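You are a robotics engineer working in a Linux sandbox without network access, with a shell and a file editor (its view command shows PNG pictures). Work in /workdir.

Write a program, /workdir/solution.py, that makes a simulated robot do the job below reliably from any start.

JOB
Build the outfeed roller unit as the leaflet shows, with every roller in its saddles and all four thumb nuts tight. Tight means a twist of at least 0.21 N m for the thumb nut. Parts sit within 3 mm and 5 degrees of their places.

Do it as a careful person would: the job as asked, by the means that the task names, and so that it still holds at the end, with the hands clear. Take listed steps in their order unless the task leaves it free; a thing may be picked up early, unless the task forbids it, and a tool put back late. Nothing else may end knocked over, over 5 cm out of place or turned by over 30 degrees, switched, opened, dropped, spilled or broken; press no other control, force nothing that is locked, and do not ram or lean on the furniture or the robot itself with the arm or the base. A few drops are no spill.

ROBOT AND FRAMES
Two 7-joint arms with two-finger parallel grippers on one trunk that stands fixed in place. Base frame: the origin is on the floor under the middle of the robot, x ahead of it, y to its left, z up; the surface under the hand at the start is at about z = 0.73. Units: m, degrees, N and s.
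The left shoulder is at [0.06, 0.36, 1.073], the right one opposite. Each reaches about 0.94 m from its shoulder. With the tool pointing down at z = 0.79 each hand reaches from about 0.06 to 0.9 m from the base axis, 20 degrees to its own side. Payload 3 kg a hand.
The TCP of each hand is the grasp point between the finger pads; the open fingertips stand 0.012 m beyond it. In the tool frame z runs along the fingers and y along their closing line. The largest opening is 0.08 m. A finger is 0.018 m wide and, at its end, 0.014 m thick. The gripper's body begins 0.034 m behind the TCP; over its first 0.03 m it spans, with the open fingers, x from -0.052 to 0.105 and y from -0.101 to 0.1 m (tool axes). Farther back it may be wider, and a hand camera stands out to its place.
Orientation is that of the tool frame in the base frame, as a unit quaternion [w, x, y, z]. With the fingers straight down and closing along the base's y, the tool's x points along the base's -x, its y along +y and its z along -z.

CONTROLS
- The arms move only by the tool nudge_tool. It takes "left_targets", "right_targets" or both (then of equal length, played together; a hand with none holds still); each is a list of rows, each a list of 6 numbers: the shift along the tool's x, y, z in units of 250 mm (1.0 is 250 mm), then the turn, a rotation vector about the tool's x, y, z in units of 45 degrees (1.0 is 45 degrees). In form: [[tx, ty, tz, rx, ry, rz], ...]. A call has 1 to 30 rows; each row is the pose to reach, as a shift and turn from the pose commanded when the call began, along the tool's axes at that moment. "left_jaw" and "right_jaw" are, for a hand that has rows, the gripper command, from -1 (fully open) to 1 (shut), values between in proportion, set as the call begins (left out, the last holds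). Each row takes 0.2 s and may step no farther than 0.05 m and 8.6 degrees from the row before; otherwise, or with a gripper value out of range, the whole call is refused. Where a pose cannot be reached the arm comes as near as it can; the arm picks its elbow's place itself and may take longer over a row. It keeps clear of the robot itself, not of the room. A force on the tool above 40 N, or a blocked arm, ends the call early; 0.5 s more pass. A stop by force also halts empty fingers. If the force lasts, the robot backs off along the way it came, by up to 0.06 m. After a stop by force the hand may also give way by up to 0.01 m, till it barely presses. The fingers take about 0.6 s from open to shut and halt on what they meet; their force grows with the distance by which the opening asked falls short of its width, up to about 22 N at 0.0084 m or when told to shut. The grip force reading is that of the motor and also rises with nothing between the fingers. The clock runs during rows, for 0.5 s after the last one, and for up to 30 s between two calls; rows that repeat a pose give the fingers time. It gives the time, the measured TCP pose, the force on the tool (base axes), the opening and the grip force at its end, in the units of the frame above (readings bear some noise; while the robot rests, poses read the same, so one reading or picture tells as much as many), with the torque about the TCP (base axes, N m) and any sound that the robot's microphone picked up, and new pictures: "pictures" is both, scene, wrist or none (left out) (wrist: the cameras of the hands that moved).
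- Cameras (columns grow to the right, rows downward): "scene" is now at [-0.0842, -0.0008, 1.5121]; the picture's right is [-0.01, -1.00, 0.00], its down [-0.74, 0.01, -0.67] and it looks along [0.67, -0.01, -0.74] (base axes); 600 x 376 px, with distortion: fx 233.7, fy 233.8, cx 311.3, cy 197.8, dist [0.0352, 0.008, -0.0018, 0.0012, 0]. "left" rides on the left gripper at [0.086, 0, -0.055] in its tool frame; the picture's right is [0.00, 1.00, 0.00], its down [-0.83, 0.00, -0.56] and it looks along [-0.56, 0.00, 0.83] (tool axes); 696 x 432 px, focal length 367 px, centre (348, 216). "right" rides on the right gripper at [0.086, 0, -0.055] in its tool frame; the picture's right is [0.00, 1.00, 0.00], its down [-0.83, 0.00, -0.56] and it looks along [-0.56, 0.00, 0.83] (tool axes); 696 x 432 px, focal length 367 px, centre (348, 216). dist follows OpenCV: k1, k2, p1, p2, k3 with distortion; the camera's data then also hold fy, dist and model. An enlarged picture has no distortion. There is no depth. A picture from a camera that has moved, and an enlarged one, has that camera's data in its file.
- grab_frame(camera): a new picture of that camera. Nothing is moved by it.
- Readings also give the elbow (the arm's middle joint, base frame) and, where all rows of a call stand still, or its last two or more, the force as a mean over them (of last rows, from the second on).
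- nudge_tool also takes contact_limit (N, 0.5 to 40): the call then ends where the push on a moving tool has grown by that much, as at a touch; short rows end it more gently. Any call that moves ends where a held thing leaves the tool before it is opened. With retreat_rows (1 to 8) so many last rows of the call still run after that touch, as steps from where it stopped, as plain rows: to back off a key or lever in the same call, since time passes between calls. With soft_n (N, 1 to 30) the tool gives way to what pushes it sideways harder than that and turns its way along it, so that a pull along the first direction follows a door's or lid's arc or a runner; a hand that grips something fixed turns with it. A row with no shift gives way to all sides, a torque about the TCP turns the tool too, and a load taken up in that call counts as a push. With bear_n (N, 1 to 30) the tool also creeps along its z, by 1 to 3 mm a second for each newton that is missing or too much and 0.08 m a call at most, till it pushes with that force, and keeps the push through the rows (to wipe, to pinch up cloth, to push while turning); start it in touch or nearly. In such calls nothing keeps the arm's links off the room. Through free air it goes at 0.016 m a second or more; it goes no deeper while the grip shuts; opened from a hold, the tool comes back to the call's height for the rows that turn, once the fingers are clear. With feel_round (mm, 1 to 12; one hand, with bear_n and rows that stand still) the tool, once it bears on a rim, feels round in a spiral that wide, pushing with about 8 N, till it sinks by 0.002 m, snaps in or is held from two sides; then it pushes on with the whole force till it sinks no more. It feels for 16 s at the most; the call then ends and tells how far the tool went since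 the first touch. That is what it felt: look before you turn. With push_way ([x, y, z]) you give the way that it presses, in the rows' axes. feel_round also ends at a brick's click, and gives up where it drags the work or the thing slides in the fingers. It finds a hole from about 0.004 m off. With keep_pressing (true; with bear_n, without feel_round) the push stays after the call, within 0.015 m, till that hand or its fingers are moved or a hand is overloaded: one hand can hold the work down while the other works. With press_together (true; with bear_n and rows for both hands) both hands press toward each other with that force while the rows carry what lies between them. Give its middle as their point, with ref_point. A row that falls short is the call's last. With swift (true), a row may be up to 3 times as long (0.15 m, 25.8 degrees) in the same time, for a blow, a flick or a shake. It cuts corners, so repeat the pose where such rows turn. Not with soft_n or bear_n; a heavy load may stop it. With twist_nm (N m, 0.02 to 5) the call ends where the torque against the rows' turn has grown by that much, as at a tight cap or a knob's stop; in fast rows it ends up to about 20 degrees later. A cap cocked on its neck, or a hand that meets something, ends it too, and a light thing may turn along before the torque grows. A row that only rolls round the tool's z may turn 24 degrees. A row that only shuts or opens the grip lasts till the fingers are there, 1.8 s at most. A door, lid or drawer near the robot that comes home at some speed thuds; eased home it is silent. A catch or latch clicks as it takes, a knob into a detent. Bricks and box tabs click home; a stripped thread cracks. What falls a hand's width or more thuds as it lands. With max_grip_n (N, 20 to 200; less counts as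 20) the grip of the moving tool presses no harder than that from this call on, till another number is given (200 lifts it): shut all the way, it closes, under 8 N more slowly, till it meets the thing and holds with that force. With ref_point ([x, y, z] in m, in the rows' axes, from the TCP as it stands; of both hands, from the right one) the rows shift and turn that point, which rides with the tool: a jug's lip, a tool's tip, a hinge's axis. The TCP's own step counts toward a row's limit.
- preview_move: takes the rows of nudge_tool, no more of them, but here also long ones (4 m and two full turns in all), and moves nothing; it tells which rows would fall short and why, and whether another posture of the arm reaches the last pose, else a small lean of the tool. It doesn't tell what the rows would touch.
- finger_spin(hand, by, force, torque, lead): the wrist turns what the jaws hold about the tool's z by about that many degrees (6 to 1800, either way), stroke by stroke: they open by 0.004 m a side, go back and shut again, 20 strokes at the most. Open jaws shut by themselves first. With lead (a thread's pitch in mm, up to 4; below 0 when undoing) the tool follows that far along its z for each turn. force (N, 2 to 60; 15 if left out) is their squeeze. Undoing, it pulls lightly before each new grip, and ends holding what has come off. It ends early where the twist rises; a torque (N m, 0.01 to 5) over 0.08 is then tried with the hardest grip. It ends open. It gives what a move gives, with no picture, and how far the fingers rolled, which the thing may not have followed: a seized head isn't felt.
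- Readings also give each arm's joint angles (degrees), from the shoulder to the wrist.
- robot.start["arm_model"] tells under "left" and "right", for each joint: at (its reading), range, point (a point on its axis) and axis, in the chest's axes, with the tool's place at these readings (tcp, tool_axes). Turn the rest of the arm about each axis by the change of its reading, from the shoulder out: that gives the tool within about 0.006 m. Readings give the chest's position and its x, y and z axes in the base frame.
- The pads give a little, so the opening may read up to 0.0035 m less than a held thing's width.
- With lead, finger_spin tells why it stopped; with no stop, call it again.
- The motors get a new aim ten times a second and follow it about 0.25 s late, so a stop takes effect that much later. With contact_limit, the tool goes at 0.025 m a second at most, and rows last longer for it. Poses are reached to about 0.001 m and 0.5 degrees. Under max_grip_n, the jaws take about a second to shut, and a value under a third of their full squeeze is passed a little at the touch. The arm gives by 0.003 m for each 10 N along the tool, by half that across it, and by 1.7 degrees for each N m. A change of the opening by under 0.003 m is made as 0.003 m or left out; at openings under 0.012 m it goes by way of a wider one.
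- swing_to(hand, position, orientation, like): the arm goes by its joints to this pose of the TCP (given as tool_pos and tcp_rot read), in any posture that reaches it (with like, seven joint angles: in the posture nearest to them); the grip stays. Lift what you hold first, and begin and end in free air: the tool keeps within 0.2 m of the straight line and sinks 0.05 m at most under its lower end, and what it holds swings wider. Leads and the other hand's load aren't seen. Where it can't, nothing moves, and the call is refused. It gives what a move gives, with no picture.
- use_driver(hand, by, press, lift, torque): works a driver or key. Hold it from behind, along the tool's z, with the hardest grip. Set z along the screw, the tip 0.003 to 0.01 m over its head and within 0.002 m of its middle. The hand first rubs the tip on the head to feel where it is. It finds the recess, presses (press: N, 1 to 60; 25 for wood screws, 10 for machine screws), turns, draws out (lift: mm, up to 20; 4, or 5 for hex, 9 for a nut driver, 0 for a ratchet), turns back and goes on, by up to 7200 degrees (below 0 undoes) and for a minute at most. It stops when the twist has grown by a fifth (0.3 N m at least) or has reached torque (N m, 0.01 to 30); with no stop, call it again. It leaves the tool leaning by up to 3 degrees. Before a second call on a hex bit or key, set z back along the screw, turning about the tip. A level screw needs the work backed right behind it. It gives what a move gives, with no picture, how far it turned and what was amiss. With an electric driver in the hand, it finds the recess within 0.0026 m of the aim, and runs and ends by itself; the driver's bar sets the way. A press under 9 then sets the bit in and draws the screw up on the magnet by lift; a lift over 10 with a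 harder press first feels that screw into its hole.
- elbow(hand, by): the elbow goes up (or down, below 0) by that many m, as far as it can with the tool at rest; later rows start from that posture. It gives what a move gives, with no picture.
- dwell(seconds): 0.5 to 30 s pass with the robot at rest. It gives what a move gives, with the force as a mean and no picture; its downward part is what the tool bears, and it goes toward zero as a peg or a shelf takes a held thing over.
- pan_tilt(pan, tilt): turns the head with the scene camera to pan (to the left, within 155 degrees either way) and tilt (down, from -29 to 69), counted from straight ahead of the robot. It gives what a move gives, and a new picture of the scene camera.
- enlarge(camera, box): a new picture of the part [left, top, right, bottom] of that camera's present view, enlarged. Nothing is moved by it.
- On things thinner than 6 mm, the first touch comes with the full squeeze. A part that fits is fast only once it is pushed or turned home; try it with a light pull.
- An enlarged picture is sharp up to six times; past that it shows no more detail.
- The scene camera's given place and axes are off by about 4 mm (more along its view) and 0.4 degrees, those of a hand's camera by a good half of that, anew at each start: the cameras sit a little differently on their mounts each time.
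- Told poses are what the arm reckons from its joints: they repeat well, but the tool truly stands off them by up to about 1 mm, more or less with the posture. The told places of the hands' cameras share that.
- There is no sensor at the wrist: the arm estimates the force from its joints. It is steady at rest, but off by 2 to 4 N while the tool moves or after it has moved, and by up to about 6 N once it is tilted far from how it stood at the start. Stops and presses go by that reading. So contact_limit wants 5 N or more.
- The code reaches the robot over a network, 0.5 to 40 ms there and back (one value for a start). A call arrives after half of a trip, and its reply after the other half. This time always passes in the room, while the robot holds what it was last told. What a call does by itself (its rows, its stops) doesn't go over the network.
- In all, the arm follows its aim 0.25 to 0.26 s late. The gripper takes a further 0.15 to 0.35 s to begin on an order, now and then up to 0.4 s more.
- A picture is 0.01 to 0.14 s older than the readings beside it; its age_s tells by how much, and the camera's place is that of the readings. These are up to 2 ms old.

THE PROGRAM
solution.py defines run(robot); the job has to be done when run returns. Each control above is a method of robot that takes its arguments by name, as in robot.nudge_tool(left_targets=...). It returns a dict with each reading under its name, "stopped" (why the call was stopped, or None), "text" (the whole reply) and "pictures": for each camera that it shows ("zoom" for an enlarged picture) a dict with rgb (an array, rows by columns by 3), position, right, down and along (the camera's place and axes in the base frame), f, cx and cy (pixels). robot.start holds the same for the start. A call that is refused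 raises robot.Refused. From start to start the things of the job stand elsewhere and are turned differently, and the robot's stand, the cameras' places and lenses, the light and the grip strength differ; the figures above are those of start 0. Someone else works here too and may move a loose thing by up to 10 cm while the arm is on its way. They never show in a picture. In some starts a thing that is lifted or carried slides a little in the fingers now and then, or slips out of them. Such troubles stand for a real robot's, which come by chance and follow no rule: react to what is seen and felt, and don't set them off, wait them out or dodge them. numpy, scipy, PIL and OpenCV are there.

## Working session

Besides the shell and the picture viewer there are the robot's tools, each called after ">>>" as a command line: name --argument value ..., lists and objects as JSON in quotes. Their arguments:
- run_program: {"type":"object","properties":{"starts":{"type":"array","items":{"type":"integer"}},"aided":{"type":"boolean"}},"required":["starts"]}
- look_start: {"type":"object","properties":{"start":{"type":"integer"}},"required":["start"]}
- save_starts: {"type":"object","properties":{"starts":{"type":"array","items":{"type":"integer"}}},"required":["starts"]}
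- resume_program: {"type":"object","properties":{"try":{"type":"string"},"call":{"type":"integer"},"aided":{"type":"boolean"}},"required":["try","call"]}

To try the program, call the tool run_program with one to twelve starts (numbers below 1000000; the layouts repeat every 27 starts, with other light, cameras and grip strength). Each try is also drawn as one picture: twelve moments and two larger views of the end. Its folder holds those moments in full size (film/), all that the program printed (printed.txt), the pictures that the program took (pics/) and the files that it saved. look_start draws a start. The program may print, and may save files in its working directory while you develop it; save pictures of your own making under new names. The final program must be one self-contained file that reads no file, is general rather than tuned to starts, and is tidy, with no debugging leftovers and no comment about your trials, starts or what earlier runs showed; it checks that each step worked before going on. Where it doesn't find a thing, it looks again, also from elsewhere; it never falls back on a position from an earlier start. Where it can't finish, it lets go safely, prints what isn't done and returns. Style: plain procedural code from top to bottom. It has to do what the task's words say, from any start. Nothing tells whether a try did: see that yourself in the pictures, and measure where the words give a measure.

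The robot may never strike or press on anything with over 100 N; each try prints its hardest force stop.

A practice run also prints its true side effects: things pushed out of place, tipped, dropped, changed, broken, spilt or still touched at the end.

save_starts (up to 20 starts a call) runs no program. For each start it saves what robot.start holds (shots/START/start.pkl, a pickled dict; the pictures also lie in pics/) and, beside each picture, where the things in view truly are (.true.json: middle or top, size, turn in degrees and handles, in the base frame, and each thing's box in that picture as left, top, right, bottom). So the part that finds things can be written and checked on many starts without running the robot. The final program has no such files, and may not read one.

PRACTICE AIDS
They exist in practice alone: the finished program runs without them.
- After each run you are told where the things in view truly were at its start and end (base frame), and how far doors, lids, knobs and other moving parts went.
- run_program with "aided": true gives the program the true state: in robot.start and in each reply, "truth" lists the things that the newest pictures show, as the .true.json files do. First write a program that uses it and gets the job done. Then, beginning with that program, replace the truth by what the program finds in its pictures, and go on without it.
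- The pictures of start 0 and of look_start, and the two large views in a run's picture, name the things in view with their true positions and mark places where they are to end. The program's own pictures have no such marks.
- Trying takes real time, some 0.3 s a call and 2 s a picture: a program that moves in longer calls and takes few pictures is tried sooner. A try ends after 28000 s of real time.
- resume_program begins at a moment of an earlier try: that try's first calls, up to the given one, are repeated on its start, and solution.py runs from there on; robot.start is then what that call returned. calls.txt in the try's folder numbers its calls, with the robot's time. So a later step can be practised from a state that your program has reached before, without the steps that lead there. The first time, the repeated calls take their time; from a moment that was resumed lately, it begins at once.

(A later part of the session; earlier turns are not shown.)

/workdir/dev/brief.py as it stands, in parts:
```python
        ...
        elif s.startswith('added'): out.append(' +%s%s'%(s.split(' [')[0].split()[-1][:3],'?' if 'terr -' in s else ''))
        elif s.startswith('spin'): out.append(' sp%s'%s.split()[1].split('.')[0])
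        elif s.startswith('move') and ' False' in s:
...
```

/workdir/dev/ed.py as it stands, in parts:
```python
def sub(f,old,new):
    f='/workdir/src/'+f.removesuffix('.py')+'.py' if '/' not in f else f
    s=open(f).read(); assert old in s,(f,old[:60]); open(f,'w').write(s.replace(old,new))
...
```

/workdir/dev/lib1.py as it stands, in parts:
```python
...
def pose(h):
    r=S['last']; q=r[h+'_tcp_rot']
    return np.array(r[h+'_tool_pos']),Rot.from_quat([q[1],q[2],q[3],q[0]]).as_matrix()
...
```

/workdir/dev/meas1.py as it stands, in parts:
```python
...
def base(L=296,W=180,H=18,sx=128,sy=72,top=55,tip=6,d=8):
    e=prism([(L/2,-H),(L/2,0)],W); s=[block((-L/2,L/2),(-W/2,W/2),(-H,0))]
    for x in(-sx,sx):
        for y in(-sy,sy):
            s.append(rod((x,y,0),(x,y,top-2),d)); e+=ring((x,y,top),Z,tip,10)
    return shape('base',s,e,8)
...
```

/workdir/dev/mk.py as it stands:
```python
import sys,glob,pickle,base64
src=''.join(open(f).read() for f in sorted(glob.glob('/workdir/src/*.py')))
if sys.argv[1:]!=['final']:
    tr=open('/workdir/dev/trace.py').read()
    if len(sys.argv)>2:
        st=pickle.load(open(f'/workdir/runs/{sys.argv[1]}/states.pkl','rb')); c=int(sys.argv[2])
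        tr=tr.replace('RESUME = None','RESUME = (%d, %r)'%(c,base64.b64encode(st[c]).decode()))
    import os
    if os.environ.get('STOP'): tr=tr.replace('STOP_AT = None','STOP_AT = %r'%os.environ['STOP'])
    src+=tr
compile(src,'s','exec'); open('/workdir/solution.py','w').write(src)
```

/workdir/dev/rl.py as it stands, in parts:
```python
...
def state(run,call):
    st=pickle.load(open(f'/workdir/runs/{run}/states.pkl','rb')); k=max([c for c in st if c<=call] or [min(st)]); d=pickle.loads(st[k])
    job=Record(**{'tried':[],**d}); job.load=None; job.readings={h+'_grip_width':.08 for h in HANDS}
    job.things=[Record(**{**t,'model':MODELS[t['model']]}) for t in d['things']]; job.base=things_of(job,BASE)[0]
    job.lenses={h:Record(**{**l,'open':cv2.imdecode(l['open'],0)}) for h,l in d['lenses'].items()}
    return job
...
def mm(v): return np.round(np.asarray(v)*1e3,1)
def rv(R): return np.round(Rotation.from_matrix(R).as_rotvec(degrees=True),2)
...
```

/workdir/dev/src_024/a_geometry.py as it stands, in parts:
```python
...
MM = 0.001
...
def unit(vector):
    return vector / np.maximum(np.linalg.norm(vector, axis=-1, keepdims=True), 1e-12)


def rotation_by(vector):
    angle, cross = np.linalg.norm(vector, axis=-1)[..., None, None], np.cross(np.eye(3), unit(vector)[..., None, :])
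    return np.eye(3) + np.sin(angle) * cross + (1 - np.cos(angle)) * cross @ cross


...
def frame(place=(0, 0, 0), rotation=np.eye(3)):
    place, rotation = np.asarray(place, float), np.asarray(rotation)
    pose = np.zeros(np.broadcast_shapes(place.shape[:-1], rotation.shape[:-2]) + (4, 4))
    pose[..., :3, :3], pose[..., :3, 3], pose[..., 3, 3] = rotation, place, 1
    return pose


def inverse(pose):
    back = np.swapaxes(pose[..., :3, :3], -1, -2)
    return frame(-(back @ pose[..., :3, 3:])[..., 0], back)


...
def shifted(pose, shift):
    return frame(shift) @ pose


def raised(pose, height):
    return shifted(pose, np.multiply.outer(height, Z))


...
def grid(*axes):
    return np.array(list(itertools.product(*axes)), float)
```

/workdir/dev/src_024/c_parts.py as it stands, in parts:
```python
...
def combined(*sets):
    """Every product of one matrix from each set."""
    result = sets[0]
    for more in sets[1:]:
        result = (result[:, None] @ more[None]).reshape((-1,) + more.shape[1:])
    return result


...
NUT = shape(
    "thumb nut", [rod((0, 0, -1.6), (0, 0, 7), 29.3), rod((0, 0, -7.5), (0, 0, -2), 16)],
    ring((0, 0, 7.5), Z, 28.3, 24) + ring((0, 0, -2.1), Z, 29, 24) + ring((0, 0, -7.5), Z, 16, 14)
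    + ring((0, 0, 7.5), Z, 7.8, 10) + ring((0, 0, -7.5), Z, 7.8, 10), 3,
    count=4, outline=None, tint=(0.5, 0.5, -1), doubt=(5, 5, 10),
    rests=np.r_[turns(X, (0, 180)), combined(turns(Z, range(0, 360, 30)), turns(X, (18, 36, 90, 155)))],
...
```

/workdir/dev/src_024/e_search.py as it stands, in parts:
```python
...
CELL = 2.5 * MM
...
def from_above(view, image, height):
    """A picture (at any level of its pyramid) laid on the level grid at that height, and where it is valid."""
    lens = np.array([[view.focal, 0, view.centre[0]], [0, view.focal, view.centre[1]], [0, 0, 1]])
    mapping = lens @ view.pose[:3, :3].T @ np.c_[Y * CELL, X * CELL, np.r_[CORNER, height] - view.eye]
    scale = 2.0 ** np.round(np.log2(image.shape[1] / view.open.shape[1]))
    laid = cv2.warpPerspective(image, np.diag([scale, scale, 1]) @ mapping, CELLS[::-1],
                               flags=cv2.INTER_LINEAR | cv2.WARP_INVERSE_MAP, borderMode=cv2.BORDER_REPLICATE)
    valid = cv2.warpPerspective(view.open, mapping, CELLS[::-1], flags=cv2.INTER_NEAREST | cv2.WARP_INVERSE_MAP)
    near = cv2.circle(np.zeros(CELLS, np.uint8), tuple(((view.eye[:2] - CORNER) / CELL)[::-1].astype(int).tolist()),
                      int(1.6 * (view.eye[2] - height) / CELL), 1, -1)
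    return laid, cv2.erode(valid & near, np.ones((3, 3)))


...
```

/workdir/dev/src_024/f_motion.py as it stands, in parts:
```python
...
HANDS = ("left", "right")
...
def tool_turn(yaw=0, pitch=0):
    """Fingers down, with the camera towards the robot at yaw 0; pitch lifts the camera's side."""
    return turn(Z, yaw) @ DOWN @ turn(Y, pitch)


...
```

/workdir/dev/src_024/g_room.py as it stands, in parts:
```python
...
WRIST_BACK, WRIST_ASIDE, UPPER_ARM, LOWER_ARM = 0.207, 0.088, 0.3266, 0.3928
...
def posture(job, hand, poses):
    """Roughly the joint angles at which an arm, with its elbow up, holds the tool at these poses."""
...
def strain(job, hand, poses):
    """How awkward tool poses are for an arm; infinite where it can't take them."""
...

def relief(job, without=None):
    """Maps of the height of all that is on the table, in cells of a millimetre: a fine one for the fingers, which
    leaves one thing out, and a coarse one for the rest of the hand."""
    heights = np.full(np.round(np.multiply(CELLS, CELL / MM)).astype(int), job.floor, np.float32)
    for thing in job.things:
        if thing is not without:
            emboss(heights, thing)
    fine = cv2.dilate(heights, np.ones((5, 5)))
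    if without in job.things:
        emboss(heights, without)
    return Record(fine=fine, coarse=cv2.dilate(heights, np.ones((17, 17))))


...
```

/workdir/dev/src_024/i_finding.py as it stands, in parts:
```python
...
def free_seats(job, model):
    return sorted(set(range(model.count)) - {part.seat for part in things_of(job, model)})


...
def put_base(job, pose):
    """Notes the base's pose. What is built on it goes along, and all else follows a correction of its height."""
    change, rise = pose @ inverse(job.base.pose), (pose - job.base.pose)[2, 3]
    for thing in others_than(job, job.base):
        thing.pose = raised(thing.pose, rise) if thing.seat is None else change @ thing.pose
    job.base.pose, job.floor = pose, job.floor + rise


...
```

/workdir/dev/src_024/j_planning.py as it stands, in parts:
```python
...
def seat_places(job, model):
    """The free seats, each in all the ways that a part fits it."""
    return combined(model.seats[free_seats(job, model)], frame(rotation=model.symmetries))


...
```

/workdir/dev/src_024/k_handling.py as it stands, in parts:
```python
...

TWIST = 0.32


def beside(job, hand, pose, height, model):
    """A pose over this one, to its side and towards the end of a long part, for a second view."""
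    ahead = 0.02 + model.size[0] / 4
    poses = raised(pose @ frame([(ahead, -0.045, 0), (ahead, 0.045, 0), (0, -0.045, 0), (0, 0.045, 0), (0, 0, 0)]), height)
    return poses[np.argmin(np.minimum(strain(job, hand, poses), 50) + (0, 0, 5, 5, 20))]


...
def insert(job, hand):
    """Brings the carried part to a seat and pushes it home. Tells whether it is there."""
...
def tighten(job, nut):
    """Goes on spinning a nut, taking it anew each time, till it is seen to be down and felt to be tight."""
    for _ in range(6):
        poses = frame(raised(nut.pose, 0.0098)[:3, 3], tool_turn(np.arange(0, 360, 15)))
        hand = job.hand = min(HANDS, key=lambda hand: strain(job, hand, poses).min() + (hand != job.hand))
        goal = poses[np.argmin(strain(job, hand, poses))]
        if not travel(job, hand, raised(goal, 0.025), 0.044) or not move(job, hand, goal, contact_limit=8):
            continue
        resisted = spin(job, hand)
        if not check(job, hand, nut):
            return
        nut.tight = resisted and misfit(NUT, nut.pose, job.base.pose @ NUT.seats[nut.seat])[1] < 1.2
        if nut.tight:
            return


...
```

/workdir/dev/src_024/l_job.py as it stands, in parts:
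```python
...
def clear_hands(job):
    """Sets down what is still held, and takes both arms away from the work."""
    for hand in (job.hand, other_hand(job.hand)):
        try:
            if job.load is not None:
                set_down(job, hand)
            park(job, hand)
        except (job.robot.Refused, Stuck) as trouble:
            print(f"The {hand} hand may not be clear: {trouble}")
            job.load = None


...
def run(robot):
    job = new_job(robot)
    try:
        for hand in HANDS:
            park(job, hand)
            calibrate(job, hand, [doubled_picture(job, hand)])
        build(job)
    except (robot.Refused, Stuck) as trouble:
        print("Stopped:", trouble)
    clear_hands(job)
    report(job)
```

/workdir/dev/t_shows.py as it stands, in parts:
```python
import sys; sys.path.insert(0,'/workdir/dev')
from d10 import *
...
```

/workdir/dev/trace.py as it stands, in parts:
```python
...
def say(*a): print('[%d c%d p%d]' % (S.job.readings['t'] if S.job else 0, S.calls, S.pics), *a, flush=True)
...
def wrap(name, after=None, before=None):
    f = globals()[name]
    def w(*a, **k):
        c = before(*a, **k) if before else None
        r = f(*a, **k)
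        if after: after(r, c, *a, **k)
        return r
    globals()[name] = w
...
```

```bash
cd /workdir && cat > /tmp/e.py <<'EOF'
import sys; sys.path.insert(0,'/workdir/dev')
from ed import *
sub('e_search.py','int(1.6 * (view.eye[2] - height) / CELL), 1, -1)','int(1.6 * max(view.eye[2] - height, 0) / CELL), 1, -1)')
sub('k_handling.py','''    ahead = 0.02 + model.size[0] / 4
    poses = raised(pose @ frame([(ahead, -0.045, 0), (ahead, 0.045, 0), (0, -0.045, 0), (0, 0.045, 0), (0, 0, 0)]), height)
    return poses[np.argmin(np.minimum(strain(job, hand, poses), 50) + (0, 0, 5, 5, 20))]
''','''    shifts = grid((0.02 + model.size[0] / 4, 0, -0.03), (-0.045, 0.045), (0,))
    poses = raised(pose @ frame(shifts), height)
    return poses[np.argmin(np.minimum(strain(job, hand, poses), 50) + (0, 0, 5, 5, 8, 8))]
''')
sub('g_room.py','''def relief(job, without=None):''','''def within_reach(job, pose):
    """An upright pose, tipped by up to 3 degrees towards the nearer shoulder if it lies at the very end of its reach."""
    out = min(((pose[:3, 3] - shoulder) * (1, 1, 0) for shoulder in job.shoulders.values()), key=np.linalg.norm)
    excess = np.linalg.norm(out) - (UPPER_ARM + LOWER_ARM + WRIST_ASIDE - 0.012)
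    return frame(pose[:3, 3], rotation_by(np.cross(unit(out), Z) * np.clip(excess / WRIST_BACK, 0, 0.052)) @ pose[:3, :3])


def relief(job, without=None):''')
sub('j_planning.py','''    return combined(model.seats[free_seats(job, model)], frame(rotation=model.symmetries))
''','''    seats = model.seats[free_seats(job, model)]
    if model is NUT:
        seats = np.array([inverse(job.base.pose) @ within_reach(job, job.base.pose @ seat) for seat in seats])
    return combined(seats, frame(rotation=model.symmetries))
''')
sub('k_handling.py','''        poses = frame(raised(nut.pose, 0.0098)[:3, 3], tool_turn(np.arange(0, 360, 15)))
        hand = job.hand = min(HANDS, key=lambda hand: strain(job, hand, poses).min() + (hand != job.hand))
        goal = poses[np.argmin(strain(job, hand, poses))]
''','''        poses = within_reach(job, frame(nut.pose[:3, 3])) @ frame(9.8 * MM * Z, tool_turn(np.arange(0, 360, 15)))
        hand = job.hand = min(HANDS, key=lambda hand: strain(job, hand, poses).min() + (hand != job.hand))
        goal = poses[np.argmin(abs(posture(job, hand, poses)[:, 6] - ROLL_TO_SPIN))]
''')
sub('k_handling.py','TWIST = 0.32\n','TWIST = 0.32\nROLL_TO_SPIN = -90\n')
sub('l_job.py','''    except (robot.Refused, Stuck) as trouble:
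        print("Stopped:", trouble)''','''    except Exception as trouble:
        print("Stopped:", repr(trouble))''')
sub('l_job.py','''        except (job.robot.Refused, Stuck) as trouble:
            print(f"The {hand} hand may not be clear: {trouble}")''','''        except Exception as trouble:
            print(f"The {hand} hand may not be clear: {trouble!r}")''')
EOF
python3 /tmp/e.py; grep -n "seat_places" src/*.py; cat >> dev/trace.py <<'EOF'
def loud(name):
    f = globals()[name]
    def w(*a, **k):
        try: return f(*a, **k)
        except Exception: print(traceback.format_exc()); raise
    globals()[name] = w
loud('build')
wrap('spin', lambda r, c, job, h: say('   joints', c, job.readings[h + '_joint angles']), lambda job, h: job.readings[h + '_joint angles'])
EOF
```

```text
src/j_planning.py:41:def seat_places(job, model):
src/j_planning.py:52:    places = job.base.pose @ seat_places(job, model)
src/j_planning.py:119:    return seat_places(job, part.model)[costs.argmin()] if np.isfinite(costs.min()) else None
src/j_planning.py:139:    seats = job.base.pose @ seat_places(job, part.model)
```

```bash
cd /workdir && cat > /tmp/e.py <<'EOF'
import sys; sys.path.insert(0,'/workdir/dev')
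from ed import *
sub('j_planning.py','''    seats = model.seats[free_seats(job, model)]
    if model is NUT:''','''    seats = model.seats
    if model is NUT:''')
sub('j_planning.py','''    return combined(seats, frame(rotation=model.symmetries))''','''    return combined(seats[free_seats(job, model)], frame(rotation=model.symmetries))''')
EOF
python3 /tmp/e.py; cat > /tmp/t.py <<'EOF'
import sys; sys.path.insert(0,'/workdir/dev')
from rl import *
job=state('024_start30',1041)
for dx,dy in((0,0),(.004,-.004),(.006,-.008)):
    j=state('024_start30',1041); put_base(j,shifted(j.base.pose,(dx,dy,0)))
    for s in NUT.seats:
        p=j.base.pose@s; q=within_reach(j,p); P=q@frame(9.8*MM*Z,tool_turn(np.arange(0,360,15)))
        print(mm(p[:3,3]),rv(q[:3,:3]@p[:3,:3].T),[round(strain(j,h,P).min(),1) for h in HANDS])
print(seat_places(job,NUT).shape)
EOF
./py /tmp/t.py && python3 dev/mk.py
```

```text
[ 791.  -221.7  806. ] [0. 0. 0.] [np.float64(inf), np.float64(0.0)]
[ 643.  -221.5  806. ] [0. 0. 0.] [np.float64(inf), np.float64(0.0)]
[791.3  34.3 806. ] [-0.57 -1.29 -0.  ] [np.float64(2.6), np.float64(inf)]
[643.3  34.5 805.9] [0. 0. 0.] [np.float64(0.0), np.float64(0.0)]
[ 795.  -225.7  806. ] [0. 0. 0.] [np.float64(inf), np.float64(0.0)]
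[ 647.  -225.5  806. ] [0. 0. 0.] [np.float64(inf), np.float64(0.0)]
[795.3  30.3 806. ] [-1.18 -2.62 -0.  ] [np.float64(2.6), np.float64(inf)]
[647.3  30.5 805.9] [0. 0. 0.] [np.float64(0.0), np.float64(0.0)]
[ 797.  -229.7  806. ] [0. 0. 0.] [np.float64(inf), np.float64(0.0)]
[ 649.  -229.5  806. ] [0. 0. 0.] [np.float64(inf), np.float64(0.0)]
[797.3  26.3 806. ] [-1.23 -2.71 -0.  ] [np.float64(3.2), np.float64(inf)]
[649.3  26.5 805.9] [0. 0. 0.] [np.float64(0.0), np.float64(0.0)]
(36, 4, 4)
```

>>> run_program --starts '[29,30,38,32,37,39]' --aided true

```text
start 29: the program ran to its end; ended at 2802 s after 1582 calls; force stops 0; side effects: none; picture: runs/025_start29/film.png
truly, at the start (base frame, m): side rail middle [0.581, 0.06, 0.756], turned -90.0 degrees; keeper strip middle [0.71, -0.252, 0.753], turned 0.0 degrees; side rail middle [0.855, 0.06, 0.756], turned -90.0 degrees; keeper strip middle [0.71, -0.307, 0.753], turned 0.0 degrees; nylon saddle middle [0.517, 0.103, 0.745], turned 23.0 degrees; nylon saddle middle [0.521, -0.296, 0.746], turned 135.0 degrees; nylon saddle middle [0.888, -0.229, 0.75], turned 128.0 degrees; nylon saddle middle [0.536, 0.003, 0.75], turned -112.0 degrees; nylon saddle middle [0.518, -0.111, 0.745], turned 0.0 degrees; nylon saddle middle [0.675, -0.158, 0.75], turned -172.0 degrees; nylon saddle middle [0.501, -0.047, 0.738], turned -100.0 degrees; nylon saddle middle [0.913, -0.178, 0.738], turned 72.0 degrees; steel roller middle [0.585, 0.341, 0.759], turned 0.0 degrees; steel roller middle [0.655, 0.341, 0.759], turned 0.0 degrees; steel roller middle [0.725, 0.341, 0.759], turned 0.0 degrees; steel roller middle [0.83, 0.326, 0.757], turned -169.0 degrees
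truly, at the end (base frame, m): side rail middle [0.642, 0.058, 0.774], turned -89.0 degrees; keeper strip middle [0.641, 0.058, 0.795], turned 91.0 degrees; side rail middle [0.79, 0.061, 0.774], turned 91.0 degrees; keeper strip middle [0.789, 0.061, 0.795], turned 91.0 degrees; nylon saddle middle [0.789, 0.091, 0.78], turned 90.0 degrees; nylon saddle middle [0.791, -0.032, 0.78], turned 91.0 degrees; nylon saddle middle [0.79, 0.029, 0.78], turned 91.0 degrees; steel roller middle [0.717, -0.034, 0.785], turned 91.0 degrees; steel roller middle [0.716, 0.09, 0.785], turned 91.0 degrees; steel roller middle [0.716, 0.028, 0.785], turned 91.0 degrees; steel roller middle [0.716, 0.152, 0.785], turned -89.0 degrees; thumb nut middle [0.64, 0.186, 0.807], turned -28.0 degrees; thumb nut middle [0.788, 0.188, 0.807], turned 163.0 degrees; thumb nut middle [0.643, -0.07, 0.807], turned -15.0 degrees; thumb nut middle [0.791, -0.068, 0.807], turned 103.0 degrees

start 30: the program ran to its end; ended at 1551 s after 927 calls; force stops 0; side effects: none; picture: runs/025_start30/film.png
truly, at the start (base frame, m): side rail middle [0.581, -0.09, 0.756], turned -90.0 degrees; keeper strip middle [0.71, -0.402, 0.753], turned 0.0 degrees; side rail middle [0.923, -0.181, 0.743], turned 90.0 degrees; keeper strip middle [0.71, -0.457, 0.753], turned 0.0 degrees; nylon saddle middle [0.507, -0.236, 0.738], turned -87.0 degrees; nylon saddle middle [0.512, -0.383, 0.738], turned -136.0 degrees; nylon saddle middle [0.666, -0.29, 0.75], turned 7.0 degrees; nylon saddle middle [0.609, -0.271, 0.75], turned 7.0 degrees; nylon saddle middle [0.607, -0.509, 0.741], turned 163.0 degrees; nylon saddle middle [0.811, -0.514, 0.738], turned -175.0 degrees; nylon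 saddle middle [0.505, -0.099, 0.738], turned -89.0 degrees; nylon saddle middle [0.545, -0.329, 0.75], turned -132.0 degrees; steel roller middle [0.585, 0.191, 0.759], turned 0.0 degrees; steel roller middle [0.655, 0.191, 0.759], turned 0.0 degrees; steel roller middle [0.725, 0.191, 0.759], turned 0.0 degrees; steel roller middle [0.868, 0.169, 0.757], turned -162.0 degrees
truly, at the end (base frame, m): side rail middle [0.642, -0.089, 0.774], turned -91.0 degrees; keeper strip middle [0.643, -0.088, 0.795], turned 89.0 degrees; side rail middle [0.79, -0.091, 0.774], turned 89.0 degrees; keeper strip middle [0.79, -0.091, 0.795], turned 89.0 degrees; nylon saddle middle [0.791, -0.06, 0.78], turned -91.0 degrees; nylon saddle middle [0.641, -0.182, 0.78], turned 89.0 degrees; nylon saddle middle [0.643, -0.058, 0.78], turned -91.0 degrees; nylon saddle middle [0.79, -0.122, 0.78], turned -91.0 degrees; nylon saddle middle [0.792, 0.002, 0.78], turned 89.0 degrees; nylon saddle middle [0.642, -0.12, 0.78], turned 89.0 degrees; nylon saddle middle [0.644, 0.004, 0.78], turned -91.0 degrees; steel roller middle [0.715, -0.121, 0.785], turned -91.0 degrees; steel roller middle [0.715, -0.183, 0.785], turned -90.0 degrees; steel roller middle [0.717, -0.059, 0.785], turned 89.0 degrees; steel roller middle [0.718, 0.003, 0.785], turned -91.0 degrees; thumb nut middle [0.641, -0.217, 0.807], turned -18.0 degrees

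start 38: the program ran to its end; ended at 1704 s after 879 calls; force stops 0; side effects: none; picture: runs/025_start38/film.png
truly, at the start (base frame, m): side rail middle [0.481, 0.06, 0.756], turned -90.0 degrees; keeper strip middle [0.61, -0.252, 0.753], turned 0.0 degrees; side rail middle [0.755, 0.06, 0.756], turned -90.0 degrees; keeper strip middle [0.61, -0.307, 0.753], turned 0.0 degrees; nylon saddle middle [0.628, -0.358, 0.741], turned -60.0 degrees; nylon saddle middle [0.657, -0.215, 0.75], turned 94.0 degrees; nylon saddle middle [0.62, -0.206, 0.75], turned -4.0 degrees; nylon saddle middle [0.416, -0.174, 0.745], turned 5.0 degrees; nylon saddle middle [0.464, -0.214, 0.75], turned 55.0 degrees; nylon saddle middle [0.58, -0.116, 0.75], turned 150.0 degrees; nylon saddle middle [0.706, -0.357, 0.738], turned -152.0 degrees; nylon saddle middle [0.654, -0.134, 0.75], turned -4.0 degrees; steel roller middle [0.485, 0.341, 0.759], turned 0.0 degrees; steel roller middle [0.555, 0.341, 0.759], turned 0.0 degrees; steel roller middle [0.625, 0.341, 0.759], turned 0.0 degrees; steel roller middle [0.746, 0.341, 0.757], turned 179.0 degrees
truly, at the end (base frame, m): side rail middle [0.692, 0.06, 0.774], turned -90.0 degrees; keeper strip middle [0.692, 0.06, 0.795], turned 91.0 degrees; side rail middle [0.544, 0.059, 0.774], turned -89.0 degrees; keeper strip middle [0.544, 0.058, 0.795], turned 91.0 degrees; nylon saddle middle [0.543, 0.151, 0.78], turned -89.0 degrees; nylon saddle middle [0.693, -0.033, 0.78], turned 91.0 degrees; nylon saddle middle [0.544, 0.09, 0.78], turned -89.0 degrees; steel roller middle [0.617, 0.153, 0.785], turned -89.0 degrees; steel roller middle [0.618, 0.091, 0.785], turned -89.0 degrees;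 steel roller middle [0.62, -0.034, 0.785], turned -89.0 degrees; steel roller middle [0.618, 0.028, 0.785], turned -89.0 degrees; thumb nut middle [0.692, -0.068, 0.807], turned -64.0 degrees; thumb nut middle [0.691, 0.188, 0.807], turned -80.0 degrees; thumb nut middle [0.543, 0.187, 0.807], turned -80.0 degrees; thumb nut middle [0.544, -0.069, 0.807], turned 94.0 degrees; folded grey t-shirt middle [0.608, 0.696, 0.759], turned -89.0 degrees

start 32: the program ran to its end; ended at 2276 s after 1099 calls; force stops 0; side effects: none; picture: runs/025_start32/film.png
truly, at the start (base frame, m): side rail middle [0.518, 0.054, 0.756], turned -89.0 degrees; keeper strip middle [0.66, -0.252, 0.753], turned 0.0 degrees; side rail middle [0.805, 0.06, 0.756], turned -90.0 degrees; keeper strip middle [0.66, -0.307, 0.753], turned 0.0 degrees; nylon saddle middle [0.462, -0.31, 0.738], turned -62.0 degrees; nylon saddle middle [0.522, -0.157, 0.75], turned 51.0 degrees; nylon saddle middle [0.466, -0.07, 0.745], turned -24.0 degrees; nylon saddle middle [0.853, -0.073, 0.745], turned 174.0 degrees; nylon saddle middle [0.6, -0.359, 0.738], turned -127.0 degrees; nylon saddle middle [0.455, -0.25, 0.738], turned -60.0 degrees; nylon saddle middle [0.86, -0.17, 0.742], turned 79.0 degrees; nylon saddle middle [0.729, -0.155, 0.75], turned -132.0 degrees; steel roller middle [0.535, 0.341, 0.759], turned 0.0 degrees; steel roller middle [0.605, 0.341, 0.759], turned 0.0 degrees; steel roller middle [0.813, 0.359, 0.757], turned 166.0 degrees; steel roller middle [0.745, 0.341, 0.759], turned 0.0 degrees
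truly, at the end (base frame, m): side rail middle [0.733, 0.059, 0.774], turned -91.0 degrees; keeper strip middle [0.585, 0.061, 0.795], turned 89.0 degrees; side rail middle [0.586, 0.061, 0.774], turned -92.0 degrees; keeper strip middle [0.733, 0.058, 0.795], turned 89.0 degrees; nylon saddle middle [0.589, 0.154, 0.78], turned -92.0 degrees; nylon saddle middle [0.586, 0.03, 0.78], turned 89.0 degrees; nylon saddle middle [0.584, -0.031, 0.78], turned 88.0 degrees; nylon saddle middle [0.731, -0.034, 0.78], turned -91.0 degrees; nylon saddle middle [0.587, 0.092, 0.78], turned -91.0 degrees; steel roller middle [0.662, 0.152, 0.785], turned 89.0 degrees; steel roller middle [0.659, 0.029, 0.785], turned 89.0 degrees; steel roller middle [0.66, 0.091, 0.785], turned -91.0 degrees; steel roller middle [0.658, -0.033, 0.785], turned -91.0 degrees; thumb nut middle [0.589, 0.19, 0.807], turned 37.0 degrees; thumb nut middle [0.582, -0.066, 0.807], turned 43.0 degrees; thumb nut middle [0.73, -0.07, 0.807], turned 129.0 degrees

start 37: the program ran to its end; ended at 1679 s after 837 calls; force stops 0; side effects: none; picture: runs/025_start37/film.png
truly, at the start (base frame, m): side rail middle [0.581, -0.04, 0.756], turned -90.0 degrees; keeper strip middle [0.71, -0.352, 0.753], turned 0.0 degrees; side rail middle [0.855, -0.04, 0.756], turned -90.0 degrees; keeper strip middle [0.71, -0.407, 0.753], turned 0.0 degrees; nylon saddle middle [0.533, -0.118, 0.75], turned -51.0 degrees; nylon saddle middle [0.581, -0.242, 0.75], turned -95.0 degrees; nylon saddle middle [0.517, -0.069, 0.745], turned 150.0 degrees; nylon saddle middle [0.919, -0.318, 0.738], turned -111.0 degrees; nylon saddle middle [0.741, -0.247, 0.75], turned -111.0 degrees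; nylon saddle middle [0.556, -0.304, 0.75], turned 36.0 degrees; nylon saddle middle [0.51, -0.293, 0.741], turned -107.0 degrees; nylon saddle middle [0.544, -0.23, 0.75], turned 115.0 degrees; steel roller middle [0.585, 0.241, 0.759], turned 0.0 degrees; steel roller middle [0.655, 0.241, 0.759], turned 0.0 degrees; steel roller middle [0.725, 0.241, 0.759], turned 0.0 degrees; steel roller middle [0.839, 0.219, 0.757], turned 77.0 degrees
truly, at the end (base frame, m): side rail middle [0.642, -0.042, 0.774], turned -90.0 degrees; keeper strip middle [0.642, -0.042, 0.795], turned 90.0 degrees; side rail middle [0.789, -0.042, 0.774], turned 90.0 degrees; keeper strip middle [0.79, -0.041, 0.795], turned 90.0 degrees; nylon saddle middle [0.642, -0.012, 0.78], turned 90.0 degrees; nylon saddle middle [0.79, -0.072, 0.78], turned -90.0 degrees; nylon saddle middle [0.643, -0.073, 0.78], turned 90.0 degrees; nylon saddle middle [0.642, -0.136, 0.78], turned -89.0 degrees; nylon saddle middle [0.642, 0.05, 0.78], turned 90.0 degrees; nylon saddle middle [0.789, -0.011, 0.78], turned -90.0 degrees; steel roller middle [0.715, -0.012, 0.785], turned 90.0 degrees; steel roller middle [0.715, 0.05, 0.785], turned -90.0 degrees; steel roller middle [0.716, -0.136, 0.785], turned 91.0 degrees; steel roller middle [0.716, -0.073, 0.785], turned 90.0 degrees; thumb nut middle [0.789, 0.086, 0.807], turned 168.0 degrees; thumb nut middle [0.79, -0.17, 0.807], turned 40.0 degrees

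start 39: the program ran to its end; ended at 1736 s after 833 calls; force stops 0; side effects: none; picture: runs/025_start39/film.png
truly, at the start (base frame, m): side rail middle [0.481, 0.01, 0.756], turned -90.0 degrees; keeper strip middle [0.61, -0.302, 0.753], turned 0.0 degrees; side rail middle [0.768, 0.029, 0.756], turned 103.0 degrees; keeper strip middle [0.61, -0.357, 0.753], turned 0.0 degrees; nylon saddle middle [0.518, -0.252, 0.75], turned -162.0 degrees; nylon saddle middle [0.441, -0.069, 0.75], turned 79.0 degrees; nylon saddle middle [0.431, -0.275, 0.75], turned 110.0 degrees; nylon saddle middle [0.629, -0.229, 0.75], turned -105.0 degrees; nylon saddle middle [0.455, -0.409, 0.741], turned -161.0 degrees; nylon saddle middle [0.586, -0.413, 0.738], turned -179.0 degrees; nylon saddle middle [0.435, -0.194, 0.75], turned -65.0 degrees; nylon saddle middle [0.644, -0.4, 0.746], turned 138.0 degrees; steel roller middle [0.441, 0.299, 0.757], turned 8.0 degrees; steel roller middle [0.555, 0.291, 0.759], turned 0.0 degrees; steel roller middle [0.625, 0.291, 0.759], turned 0.0 degrees; steel roller middle [0.8, 0.303, 0.755], turned -75.0 degrees
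truly, at the end (base frame, m): side rail middle [0.541, 0.006, 0.774], turned -91.0 degrees; keeper strip middle [0.688, 0.005, 0.795], turned 89.0 degrees; side rail middle [0.688, 0.005, 0.774], turned 89.0 degrees; keeper strip middle [0.54, 0.007, 0.795], turned 89.0 degrees; nylon saddle middle [0.54, -0.024, 0.78], turned 89.0 degrees; nylon saddle middle [0.541, 0.037, 0.78], turned -91.0 degrees; nylon saddle middle [0.687, -0.088, 0.78], turned 89.0 degrees; nylon saddle middle [0.688, 0.035, 0.78], turned -91.0 degrees; nylon saddle middle [0.689, 0.097, 0.78], turned -91.0 degrees; nylon saddle middle [0.542, 0.099, 0.78], turned 90.0 degrees; nylon saddle middle [0.688, -0.026, 0.78], turned -91.0 degrees; steel roller middle [0.614, 0.036, 0.785], turned -91.0 degrees; steel roller middle [0.614, -0.025, 0.785], turned -91.0 degrees; steel roller middle [0.616, 0.098, 0.785], turned 89.0 degrees; steel roller middle [0.614, -0.087, 0.785], turned -91.0 degrees; thumb nut middle [0.542, 0.135, 0.807], turned 68.0 degrees
```

```bash
cd /workdir && sed -i "s/elif s.startswith('spin'): out.append(' sp%s'%s.split()\[1\].split('.')\[0\])/elif s.startswith('spin'): out.append(' sp%s'%s.split()[1].split('.')[0])\n        elif s.startswith('STOP finger_spin') and 'torque asked' not in s: out.append(' SPINSTOP['+s[17:60]+']')/" dev/brief.py && python3 dev/brief.py 025_start29 025_start30 025_start38 025_start32 025_start37 025_start39; grep -h joints runs/025_start30/printed.txt | sed -E 's/ +/ /g'
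```

```text
## 025_start29 (11 plain) 
survey True [sid [73 80] sad [79 74 74 76 80 77 78 72] rol [63 62 67 55] kee [78 79] thu [71 75 72 73] bas [76] mat [83] rol [77] sti [90] lea [77]]
c113 rai (855,60,756) l c9.9 w32+25 l15 noseat noins:p73 down
c134 rai#1 (590,33,756) l c5.4 w26+7 l7 S0
c162 sad (536,3,750) l c2.3 w24+25 l0 STOP[nudge_tool stopped in row 3 (left hand): the held thing left the ] e(-24,6,-19) noins:p87 down +sad searched
c220 sad (517,103,745) u0.9 l c5.2 w16+25 l8 S4
c246 sad (675,-157,750) r c2.3 w24+25 l0 e(0,0,10) felt(0,0,-9) S3
c275 sad (501,-47,738) u0.0 r c16.5 w24+25 l31 noseat noins:p120 down
c296 sad (518,-110,745) u0.9 r c5.2 w16+25 l6 S1
c322 sad#1 (589,-178,750) l c3.5 w24+25 l7 S2
c350 sad (913,-178,737) u0.0 r c41.6 w24+7 l29 noseat noins:p141 down
c373 sad#1 (574,-186,746) u0.0 notake:p145
c381 sad#2 (574,-186,746) u-0.0 +sad LOST:p147 notake:p147 searched
c387 sad (632,-209,747) u-0.1 r c28.2 w24+7 l33 noseat noins:p150 down
c412 sad#1 (606,-177,750) l c4.3 w16+25 l0 e(1,0,11) felt(-1,0,-9) S7
c441 sad (888,-228,748) r c11.4 w24+25 l23 noseat noins:p163 down
c464 sad#1 (717,26,768) l c4.2 w16+25 l0 S6
c492 sad (521,-295,745) u0.9 r c7.2 w16+25 l20 load!w15.3:p179 S0
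c684 nut (851,-127,747) r c11.9 w29+25 l15 noseat noins:p234 down
c750 nut#1 (640,-176,745) r c3.9 w29+25 l0 sp1050 S0 sp1090 S0 sp64 S0
c840 nut (904,-281,744) u0.0 r c15.9 w29+25 l38 noseat noins:p275 down
c864 nut#1 (617,-172,745) u-1.0 r c36.2 w29+25 l45 e(0,1,3) notake:p279
c873 nut#2 (619,-173,742) u-1.0 r c36.2 w29+25 l30 noseat noins:p282 LOST:p284 down +nut searched
c918 nut (595,-152,746) u-1.0 r c35.5 w29+25 l45 notake:p292
c927 nut#1 (596,-153,744) u-1.0 l c36.2 w29+25 l45 e(0,0,3) notake:p294
c938 nut#2 (595,-152,742) u-1.0 l c35.7 w29+25 l45 noseat noins:p297 down
c961 nut#3 (577,-173,746) u-1.0 LOST:p301 notake:p301 +nut? searched
c993 nut (578,-174,745) u-1.0 r c36.2 w29+25 l30 noseat noins:p310 LOST:p312 down +nut? searched
c1042 nut (554,-191,745) u-1.0 r c35.5 w29+25 l45 e(0,0,3) notake:p320
c1055 nut#1 (555,-191,744) u-1.0 r c36.2 w29+25 l45 e(1,1,4) notake:p322
c1064 nut#2 (555,-190,742) u-1.0 r c10.1 w29+25 l3 noseat noins:p325 e(0,0,5) down
c1085 nut#3 (597,-168,746) u-1.0 LOST:p329 notake:p329 +nut? searched
c1119 nut (597,-167,745) u-1.0 l c36.2 w29+25 l30 noseat noins:p338 LOST:p340 down +nut? searched
c1166 nut (603,344,745) u-1.0 l c35.5 w29+25 l45 e(0,1,10) notake:p348
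c1177 nut#1 (603,344,745) u-1.0 l c36.2 w29+25 l30 noseat noins:p351 LOST:p353 down +nut? searched
c1226 nut (555,350,745) u-1.0 l c35.5 w29+25 l45 e(0,0,4) notake:p362
c1235 nut#1 (555,349,743) u-1.0 l c35.5 w29+25 l45 e(0,0,4) notake:p364
c1244 nut#2 (555,349,743) u-1.0 l c36.2 w29+25 l30 noseat noins:p367 LOST:p369 down +nut? searched
c1287 nut (553,349,745) u-1.0 l c36.3 w29+25 l45 noseat noins:p378 down
c1310 nut#1 (623,331,752) u0.0 l c17.4 w29+25 l30 noseat noins:p383 down
c1329 nut#2 (625,331,752) u-0.0 l c19.2 w29+17 l39 noseat noins:p388 down
c1350 nut#3 (608,362,746) l c2.3 w29+25 l0 STOP[swing_to stopped (left hand): the held thing left the tool; the c] SOUND ['heard: thud'] noins:p393 down +nut searched
c1391 nut (677,313,745) l c2.3 w29+25 l0 STOP[nudge_tool stopped in row 2 (left hand): the held thing left the ] load!w18.7:p403 noins:p403 down +nut? searched
c1429 nut (662,-68,781) u0.1 LOST:p411 notake:p411 searched +nut? searched
The roller unit is built and its thumb nuts are tight.
END real 2183
## 025_start30 (12 plain) 
survey True [sid [62 60] sad [66 71 68 62 72 59 58 53] rol [57 57 56 47] kee [61 60] thu [60 59 58 54] bas [65] mat [77] rol [74] sti [87] lea [67]]
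c88 rai (581,-90,756) l c1.6 w26+25 l0 sway S1
c116 rai (922,-180,744) u0.0 r c36.4 w32+25 l38 noseat noins:p74 REF down
c143 rai#1 (579,-75,752) u-0.0 l c15.4 w32+25 l38 noseat noins:p79 STOP[nudge_tool stopped in row 4 (left hand): the held thing left the ] SOUND ['heard: thud'] e(1,0,-183) down +rai searched
c182 rai (578,-77,752) u-0.0 l c15.4 w32+25 l38 noseat noins:p88 STOP[nudge_tool stopped in row 4 (left hand): the held thing left the ] SOUND ['heard: thud'] e(1,0,222) down searched +rai searched
c379 sad (505,-99,738) u-0.0 l c13.1 w24+25 l45 S3
c407 sad (506,-236,738) u0.0 l c14.9 w24+25 l45 noseat noins:p178 down
c428 sad#1 (725,-45,767) r c2.8 w24+25 l8 S4
c482 sad (513,-384,738) u-0.0 r c22.4 w24+25 l22 noseat noins:p199 down
c503 sad#1 (576,-301,749) r c4.2 w16+25 l0 e(1,0,13) felt(-1,-2,0) S1
c556 sad (812,-514,739) u0.0 r c22.0 w24+25 l30 noseat noins:p220 down
c577 sad#1 (833,-327,748) r c9.2 w24+25 l0 noseat noins:p225 down
c598 sad#2 (697,-55,768) l c7.1 w16+25 l23 load!w15.2:p233 S6
c650 rol (656,190,761) l c1.6 w36+25 l0 STOP[nudge_tool stopped in row 2 (left hand): the held thing left the ] load!w0.0:p246 noins:p246 down +rol searched
c853 nut (687,-350,747) r c2.3 w29+25 l0 sp1100 S1 sp1127 S1 sp47 S1 sp413 e(0,0,-40) e(0,0,-40) e(0,-53,-80) S1 e(0,0,-80) e(0,0,-80) e(61,59,-98) e(0,0,-80) e(61,59,-98) e(0,0,-80) e(61,59,-98) e(0,0,-80) e(61,59,-98)
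Traceback (most recent call last):
  File "solution.py", line 1716, in w
    try: return f(*a, **k)
                ~^^^^^^^^^
  File "solution.py", line 1578, in build
    if not fit_all(job, model):
           ~~~~~~~^^^^^^^^^^^^
  File "solution.py", line 1692, in fit_all
    def fit_all(job, model): return model.name != STOP_AT and plain_fit_all(job, model)
                                                              ~~~~~~~~~~~~~^^^^^^^^^^^^
  File "solution.py", line 1568, in fit_all
    fit_part(job, min(loose_parts(job, model), key=lambda part: (part.tries // 3, distance(part.pose, job.base.pose))))
    ~~~~~~~~^^^^^^^^^^^^^^^^^^^^^^^^^^^^^^^^^^^^^^^^^^^^^^^^^^^^^^^^^^^^^^^^^^^^^^^^^^^^^^^^^^^^^^^^^^^^^^^^^^^^^^^^^^^
  File "solution.py", line 1641, in w
    r = f(*a, **k)
  File "solution.py", line 1534, in fit_part
    tighten(job, part)
    ~~~~~~~^^^^^^^^^^^
  File "solution.py", line 1641, in w
    r = f(*a, **k)
  File "solution.py", line 1505, in tighten
    if not travel(job, hand, raised(goal, 0.025), 0.044) or not move(job, hand, goal, contact_limit=8):
           ~~~~~~^^^^^^^^^^^^^^^^^^^^^^^^^^^^^^^^^^^^^^^
  File "solution.py", line 835, in travel
    park(job, hand)
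    ~~~~^^^^^^^^^^^
  File "solution.py", line 1641, in w
    r = f(*a, **k)
  File "solution.py", line 819, in park
    raise Stuck(f"the {hand} arm doesn't get to its place of rest")
<run_path>.Stuck: the right arm doesn't get to its place of rest
Stopped: Stuck("the right arm doesn't get to its place of rest") e(0,0,-80) e(61,59,-98) e(0,0,-80) e(61,59,-98) e(0,0,-80) e(61,59,-98) e(0,0,-80) e(61,59,-98)
The right hand may not be clear: Stuck("the right arm doesn't get to its place of rest")
Not done: 2 x thumb nut not in place, a thumb nut not tight
END real 1457
## 025_start38 (11 plain) 
survey True [sid [63 72] sad [79 72 73 72 72 72 74 73] rol [60 60 54 54] kee [75 77] thu [78 71 76 72] bas [69] mat [81] rol [77] sti [91] lea [69]]
c88 rai (481,60,755) notake:p63
c121 rai#1 (480,60,756) +rai LOST:p74 notake:p74 searched
c129 rai (495,0,755) r c9.3 w32+25 l0 noseat noins:p77 e(0,0,4) down
c148 rai#1 (477,73,756) r c5.1 w26+25 l7 S0
c176 sad (580,-115,749) r c4.0 w24+17 l15 e(0,0,10) felt(-2,1,-10) S5
c229 sad (620,-205,749) r c4.6 w16+17 l0 e(1,0,11) felt(0,0,-9) S2
c282 sad (416,-173,744) u0.9 l c4.0 w24+17 l27 e(1,1,10) felt(-1,0,-9) S4
c311 sad (464,-213,749) l c4.8 w16+25 l0 e(0,0,9) felt(0,0,-9) S0
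c366 sad (707,-356,738) u0.0 r c15.3 w24+17 l45 noseat noins:p147 down
c387 sad#1 (561,-166,750) l c4.2 w16+25 l0 S6
c577 nut (434,12,747) r c2.3 w29+25 l0 noseat noins:p210 down
c638 nut#1 (520,-168,747) r c2.3 w29+25 l0 sp1050 S0 sp1120 S0 sp400 S0
c682 nut (780,-142,746) r c2.3 w29+25 l0 STOP[nudge_tool stopped in row 4 (right hand): the held thing left the] SOUND ['heard: thud'] noins:p237 down +nut searched
c718 nut (780,-144,746) r c2.3 w29+25 l0 noseat noins:p246 down
c739 nut#1 (632,-160,745) r c2.3 w29+25 l0 sp1120 S3 sp1110 S3 sp239 S3
c782 nut (453,-352,738) r c9.6 w29+25 l10 noseat noins:p263 e(0,0,5) down
c803 nut#1 (545,-156,745) l c2.3 w29+25 l0 noseat noins:p270 down
c832 nut#2 (574,-175,745) l c2.3 w29+25 l0 sp1030 S2 sp1030 S2 sp335 S2
The roller unit is built and its thumb nuts are tight.
END real 1527
## 025_start32 (14 plain) 
survey True [sid [64 66] sad [67 64 66 62 61 58 57 54] rol [73 69 66 61] kee [65 64] thu [69 63 62 61] bas [67] mat [79] rol [72] sti [87] lea [69]]
c170 sad (852,-72,745) u0.9 r c14.9 w16+25 l24 noseat noins:p90 down
c191 sad#1 (669,-155,750) r c2.3 w24+25 l0 e(1,1,9) felt(-1,-2,-9) S3
c218 sad (467,-70,744) u0.9 r c5.2 w16+25 l5 e(0,1,11) felt(0,-2,-10) S7
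c273 sad (860,-168,742) u0.0 r c36.8 w16+25 l22 noseat noins:p119 down
c296 sad#1 (531,-150,751) u0.0 l c15.5 w16+25 l30 noseat noins:p124 down
c319 sad#2 (664,40,766) l c2.3 w24+25 l0 e(0,-1,7) felt(-4,1,0) S2
c346 sad (456,-250,738) u-0.0 r c21.9 w24+17 l19 noseat noins:p137 down
c369 sad#1 (628,-191,751) r c4.2 w16+25 l0 S0
c395 sad (463,-309,736) u-0.0 r c23.4 w24+25 l19 noseat noins:p150 e(0,-1,9) down
c416 sad#1 (510,-196,747) u-0.2 l c14.9 w24+25 l45 noseat noins:p155 down
c439 sad#2 (653,45,768) l c4.2 w16+25 l0 S6
c465 sad (601,-360,735) u-0.0 r c15.7 w24+25 l20 noseat noins:p168 e(0,1,5) down
c490 sad#1 (526,-162,746) u-0.0 l c15.2 w24+25 l45 noseat noins:p173 down
c513 sad#2 (527,-186,749) l c4.2 w16+25 l0 S1
c565 rol (744,342,759) l c2.6 w36+11 l0 STOP[swing_to stopped (left hand): the held thing left the tool; the c] SOUND ['heard: thud'] noins:p194 down +rol searched
c856 nut (849,-134,740) u0.7 r c14.0 w29+25 l19 noseat noins:p275 STOP[nudge_tool stopped in row 5 (right hand): the held thing left the] SOUND ['heard: thud'] down +nut searched
c897 nut (844,-97,744) u-0.8 r c31.0 w29+25 l26 noseat noins:p285 down
c918 nut#1 (622,-156,752) u-0.0 r c27.9 w29+25 l8 noseat noins:p290 down
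c939 nut#2 (554,-161,752) u-0.0 l c15.1 w29+25 l45 noseat noins:p295 STOP[nudge_tool stopped in row 4 (left hand): the held thing left the ] e(0,0,-56) down +nut searched
c979 nut (531,-168,745) u-1.0 l c35.5 w29+25 l45 noseat noins:p304 +nut? LOST:p306 down searched
The roller unit is built and its thumb nuts are tight.
END real 1988
## 025_start37 (14 plain) 
survey True [sid [74 78] sad [79 69 74 76 77 76 74 68] rol [68 62 70 73] kee [72 75] thu [69 73 76 73] bas [82] mat [81] rol [75] sti [89] lea [62]]
c113 rai (855,-40,756) r c10.2 w32+25 l15 noseat noins:p73 down
c136 rai#1 (591,-66,757) r c6.6 w26+7 l8 S0
c190 sad (516,-68,746) u0.8 r c5.3 w16+25 l10 S3
c318 sad (510,-292,741) r c4.7 w16+25 l0
c344 sad#1 (793,-133,780) u-1.0 r c33.0 w16+25 l37 notake:p142
c355 sad#2 (792,-133,780) u-1.0 S0 notake:p144
c361 sad (918,-317,738) u0.0 r c33.2 w24+25 l30 noseat noins:p147 REF down
c384 sad#1 (707,-38,763) u-0.0 r c16.2 w24+25 l30 noseat noins:p152 down
c405 sad#2 (708,-62,767) l c6.0 w16+25 l15 e(0,0,9) felt(-4,0,0) noseat noins:p161 down
c438 sad#3 (699,-28,768) l c5.7 w16+25 l15 load!w15.5:p169 S6
c460 rol (724,241,760) NOGRIP
c460 rol#1 (724,241,760) NOGRIP
c460 rol#2 (724,241,760) NOGRIP
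c538 rol#3 (724,241,760) l c2.9 w36+25 l15 S0
c622 nut (794,-221,747) r c4.9 w29+25 l0 noseat noins:p224 down
c766 nut#1 (713,-391,747) r c9.3 w29+25 l0 noseat noins:p263 down
c786 nut#2 (582,228,745) l c2.9 w29+25 l0 sp960 e(-17,-5,-13) S2 sp1010 S2 sp249 S2
The roller unit is built and its thumb nuts are tight.
END real 1430
## 025_start39 (15 plain) 
survey True [sid [60 54] sad [64 66 66 66 62 62 68 60] rol [68 63 57 57] kee [60 58] thu [65 63 73 62] bas [68] mat [75] rol [74] sti [87] lea [66]]
c88 rai (481,9,753) l c1.6 w26+25 l0
c113 rai#1 (545,8,775) S1 notake:p72
c117 rai (768,28,754) l c3.7 w26+25 l15 e(0,0,7) go_round S0
c148 sad (439,-69,752) l c2.3 w24+25 l0 e(0,0,9) felt(-1,0,-9) S5
c281 sad (410,362,742) u0.0 LOST:p124 notake:p124 searched
c313 sad (585,-414,736) u-0.1 r c14.9 w24+25 l30 noseat noins:p133 down
c336 sad#1 (582,-237,748) notake:p137
c342 sad#2 (581,-236,747) +sad +sad? LOST:p139 notake:p139 searched
c376 sad (536,-326,760) u0.0 notake:p149
c384 sad#1 (543,-338,758) u0.0 LOST:p151 notake:p151 +sad searched
c412 sad (644,-400,744) u0.9 r c5.7 w16+25 l30 S1
c763 nut (800,-257,738) r c10.6 w29+25 l1 noseat noins:p262 down
c784 nut#1 (525,-236,746) l c2.3 w29+25 l0 sp1020 S2 sp1030 S2 sp134 S2
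The roller unit is built and its thumb nuts are tight.
END real 1654
[1158 c838 p299] joints [8.3, 53.1, 3.2, 74.4, -1.3, 52.4, -79.1] [24.8, 54.9, -19.6, 74.9, 21.6, 52.5, 110.6]
[1248 c848 p301] joints [9.6, 53.6, 1.8, 73.9, -1.5, 52.5, -93.8] [17.2, 53.9, -8.8, 74.7, 9.6, 51.5, 49.0]
[1342 c876 p309] joints [11.1, 29.9, 2.5, 116.6, -0.7, 32.9, -66.4] [38.1, 33.1, -24.1, 116.3, 23.2, 34.0, 118.6]
[1433 c886 p311] joints [12.6, 30.6, 1.1, 115.8, -1.1, 33.6, -90.6] [30.5, 32.3, -16.7, 115.6, 16.2, 34.1, 87.5]
[1461 c895 p313] joints [11.9, 31.2, 1.7, 116.0, -1.6, 32.8, -90.5] [21.7, 31.4, -7.8, 116.1, 7.7, 32.8, -40.2]
[1535 c904 p315] joints [11.9, 30.7, 1.6, 116.5, -0.9, 32.7, -91.0] [78.7, 75.5, -75.9, 110.6, 80.7, 71.9, 119.8]
```

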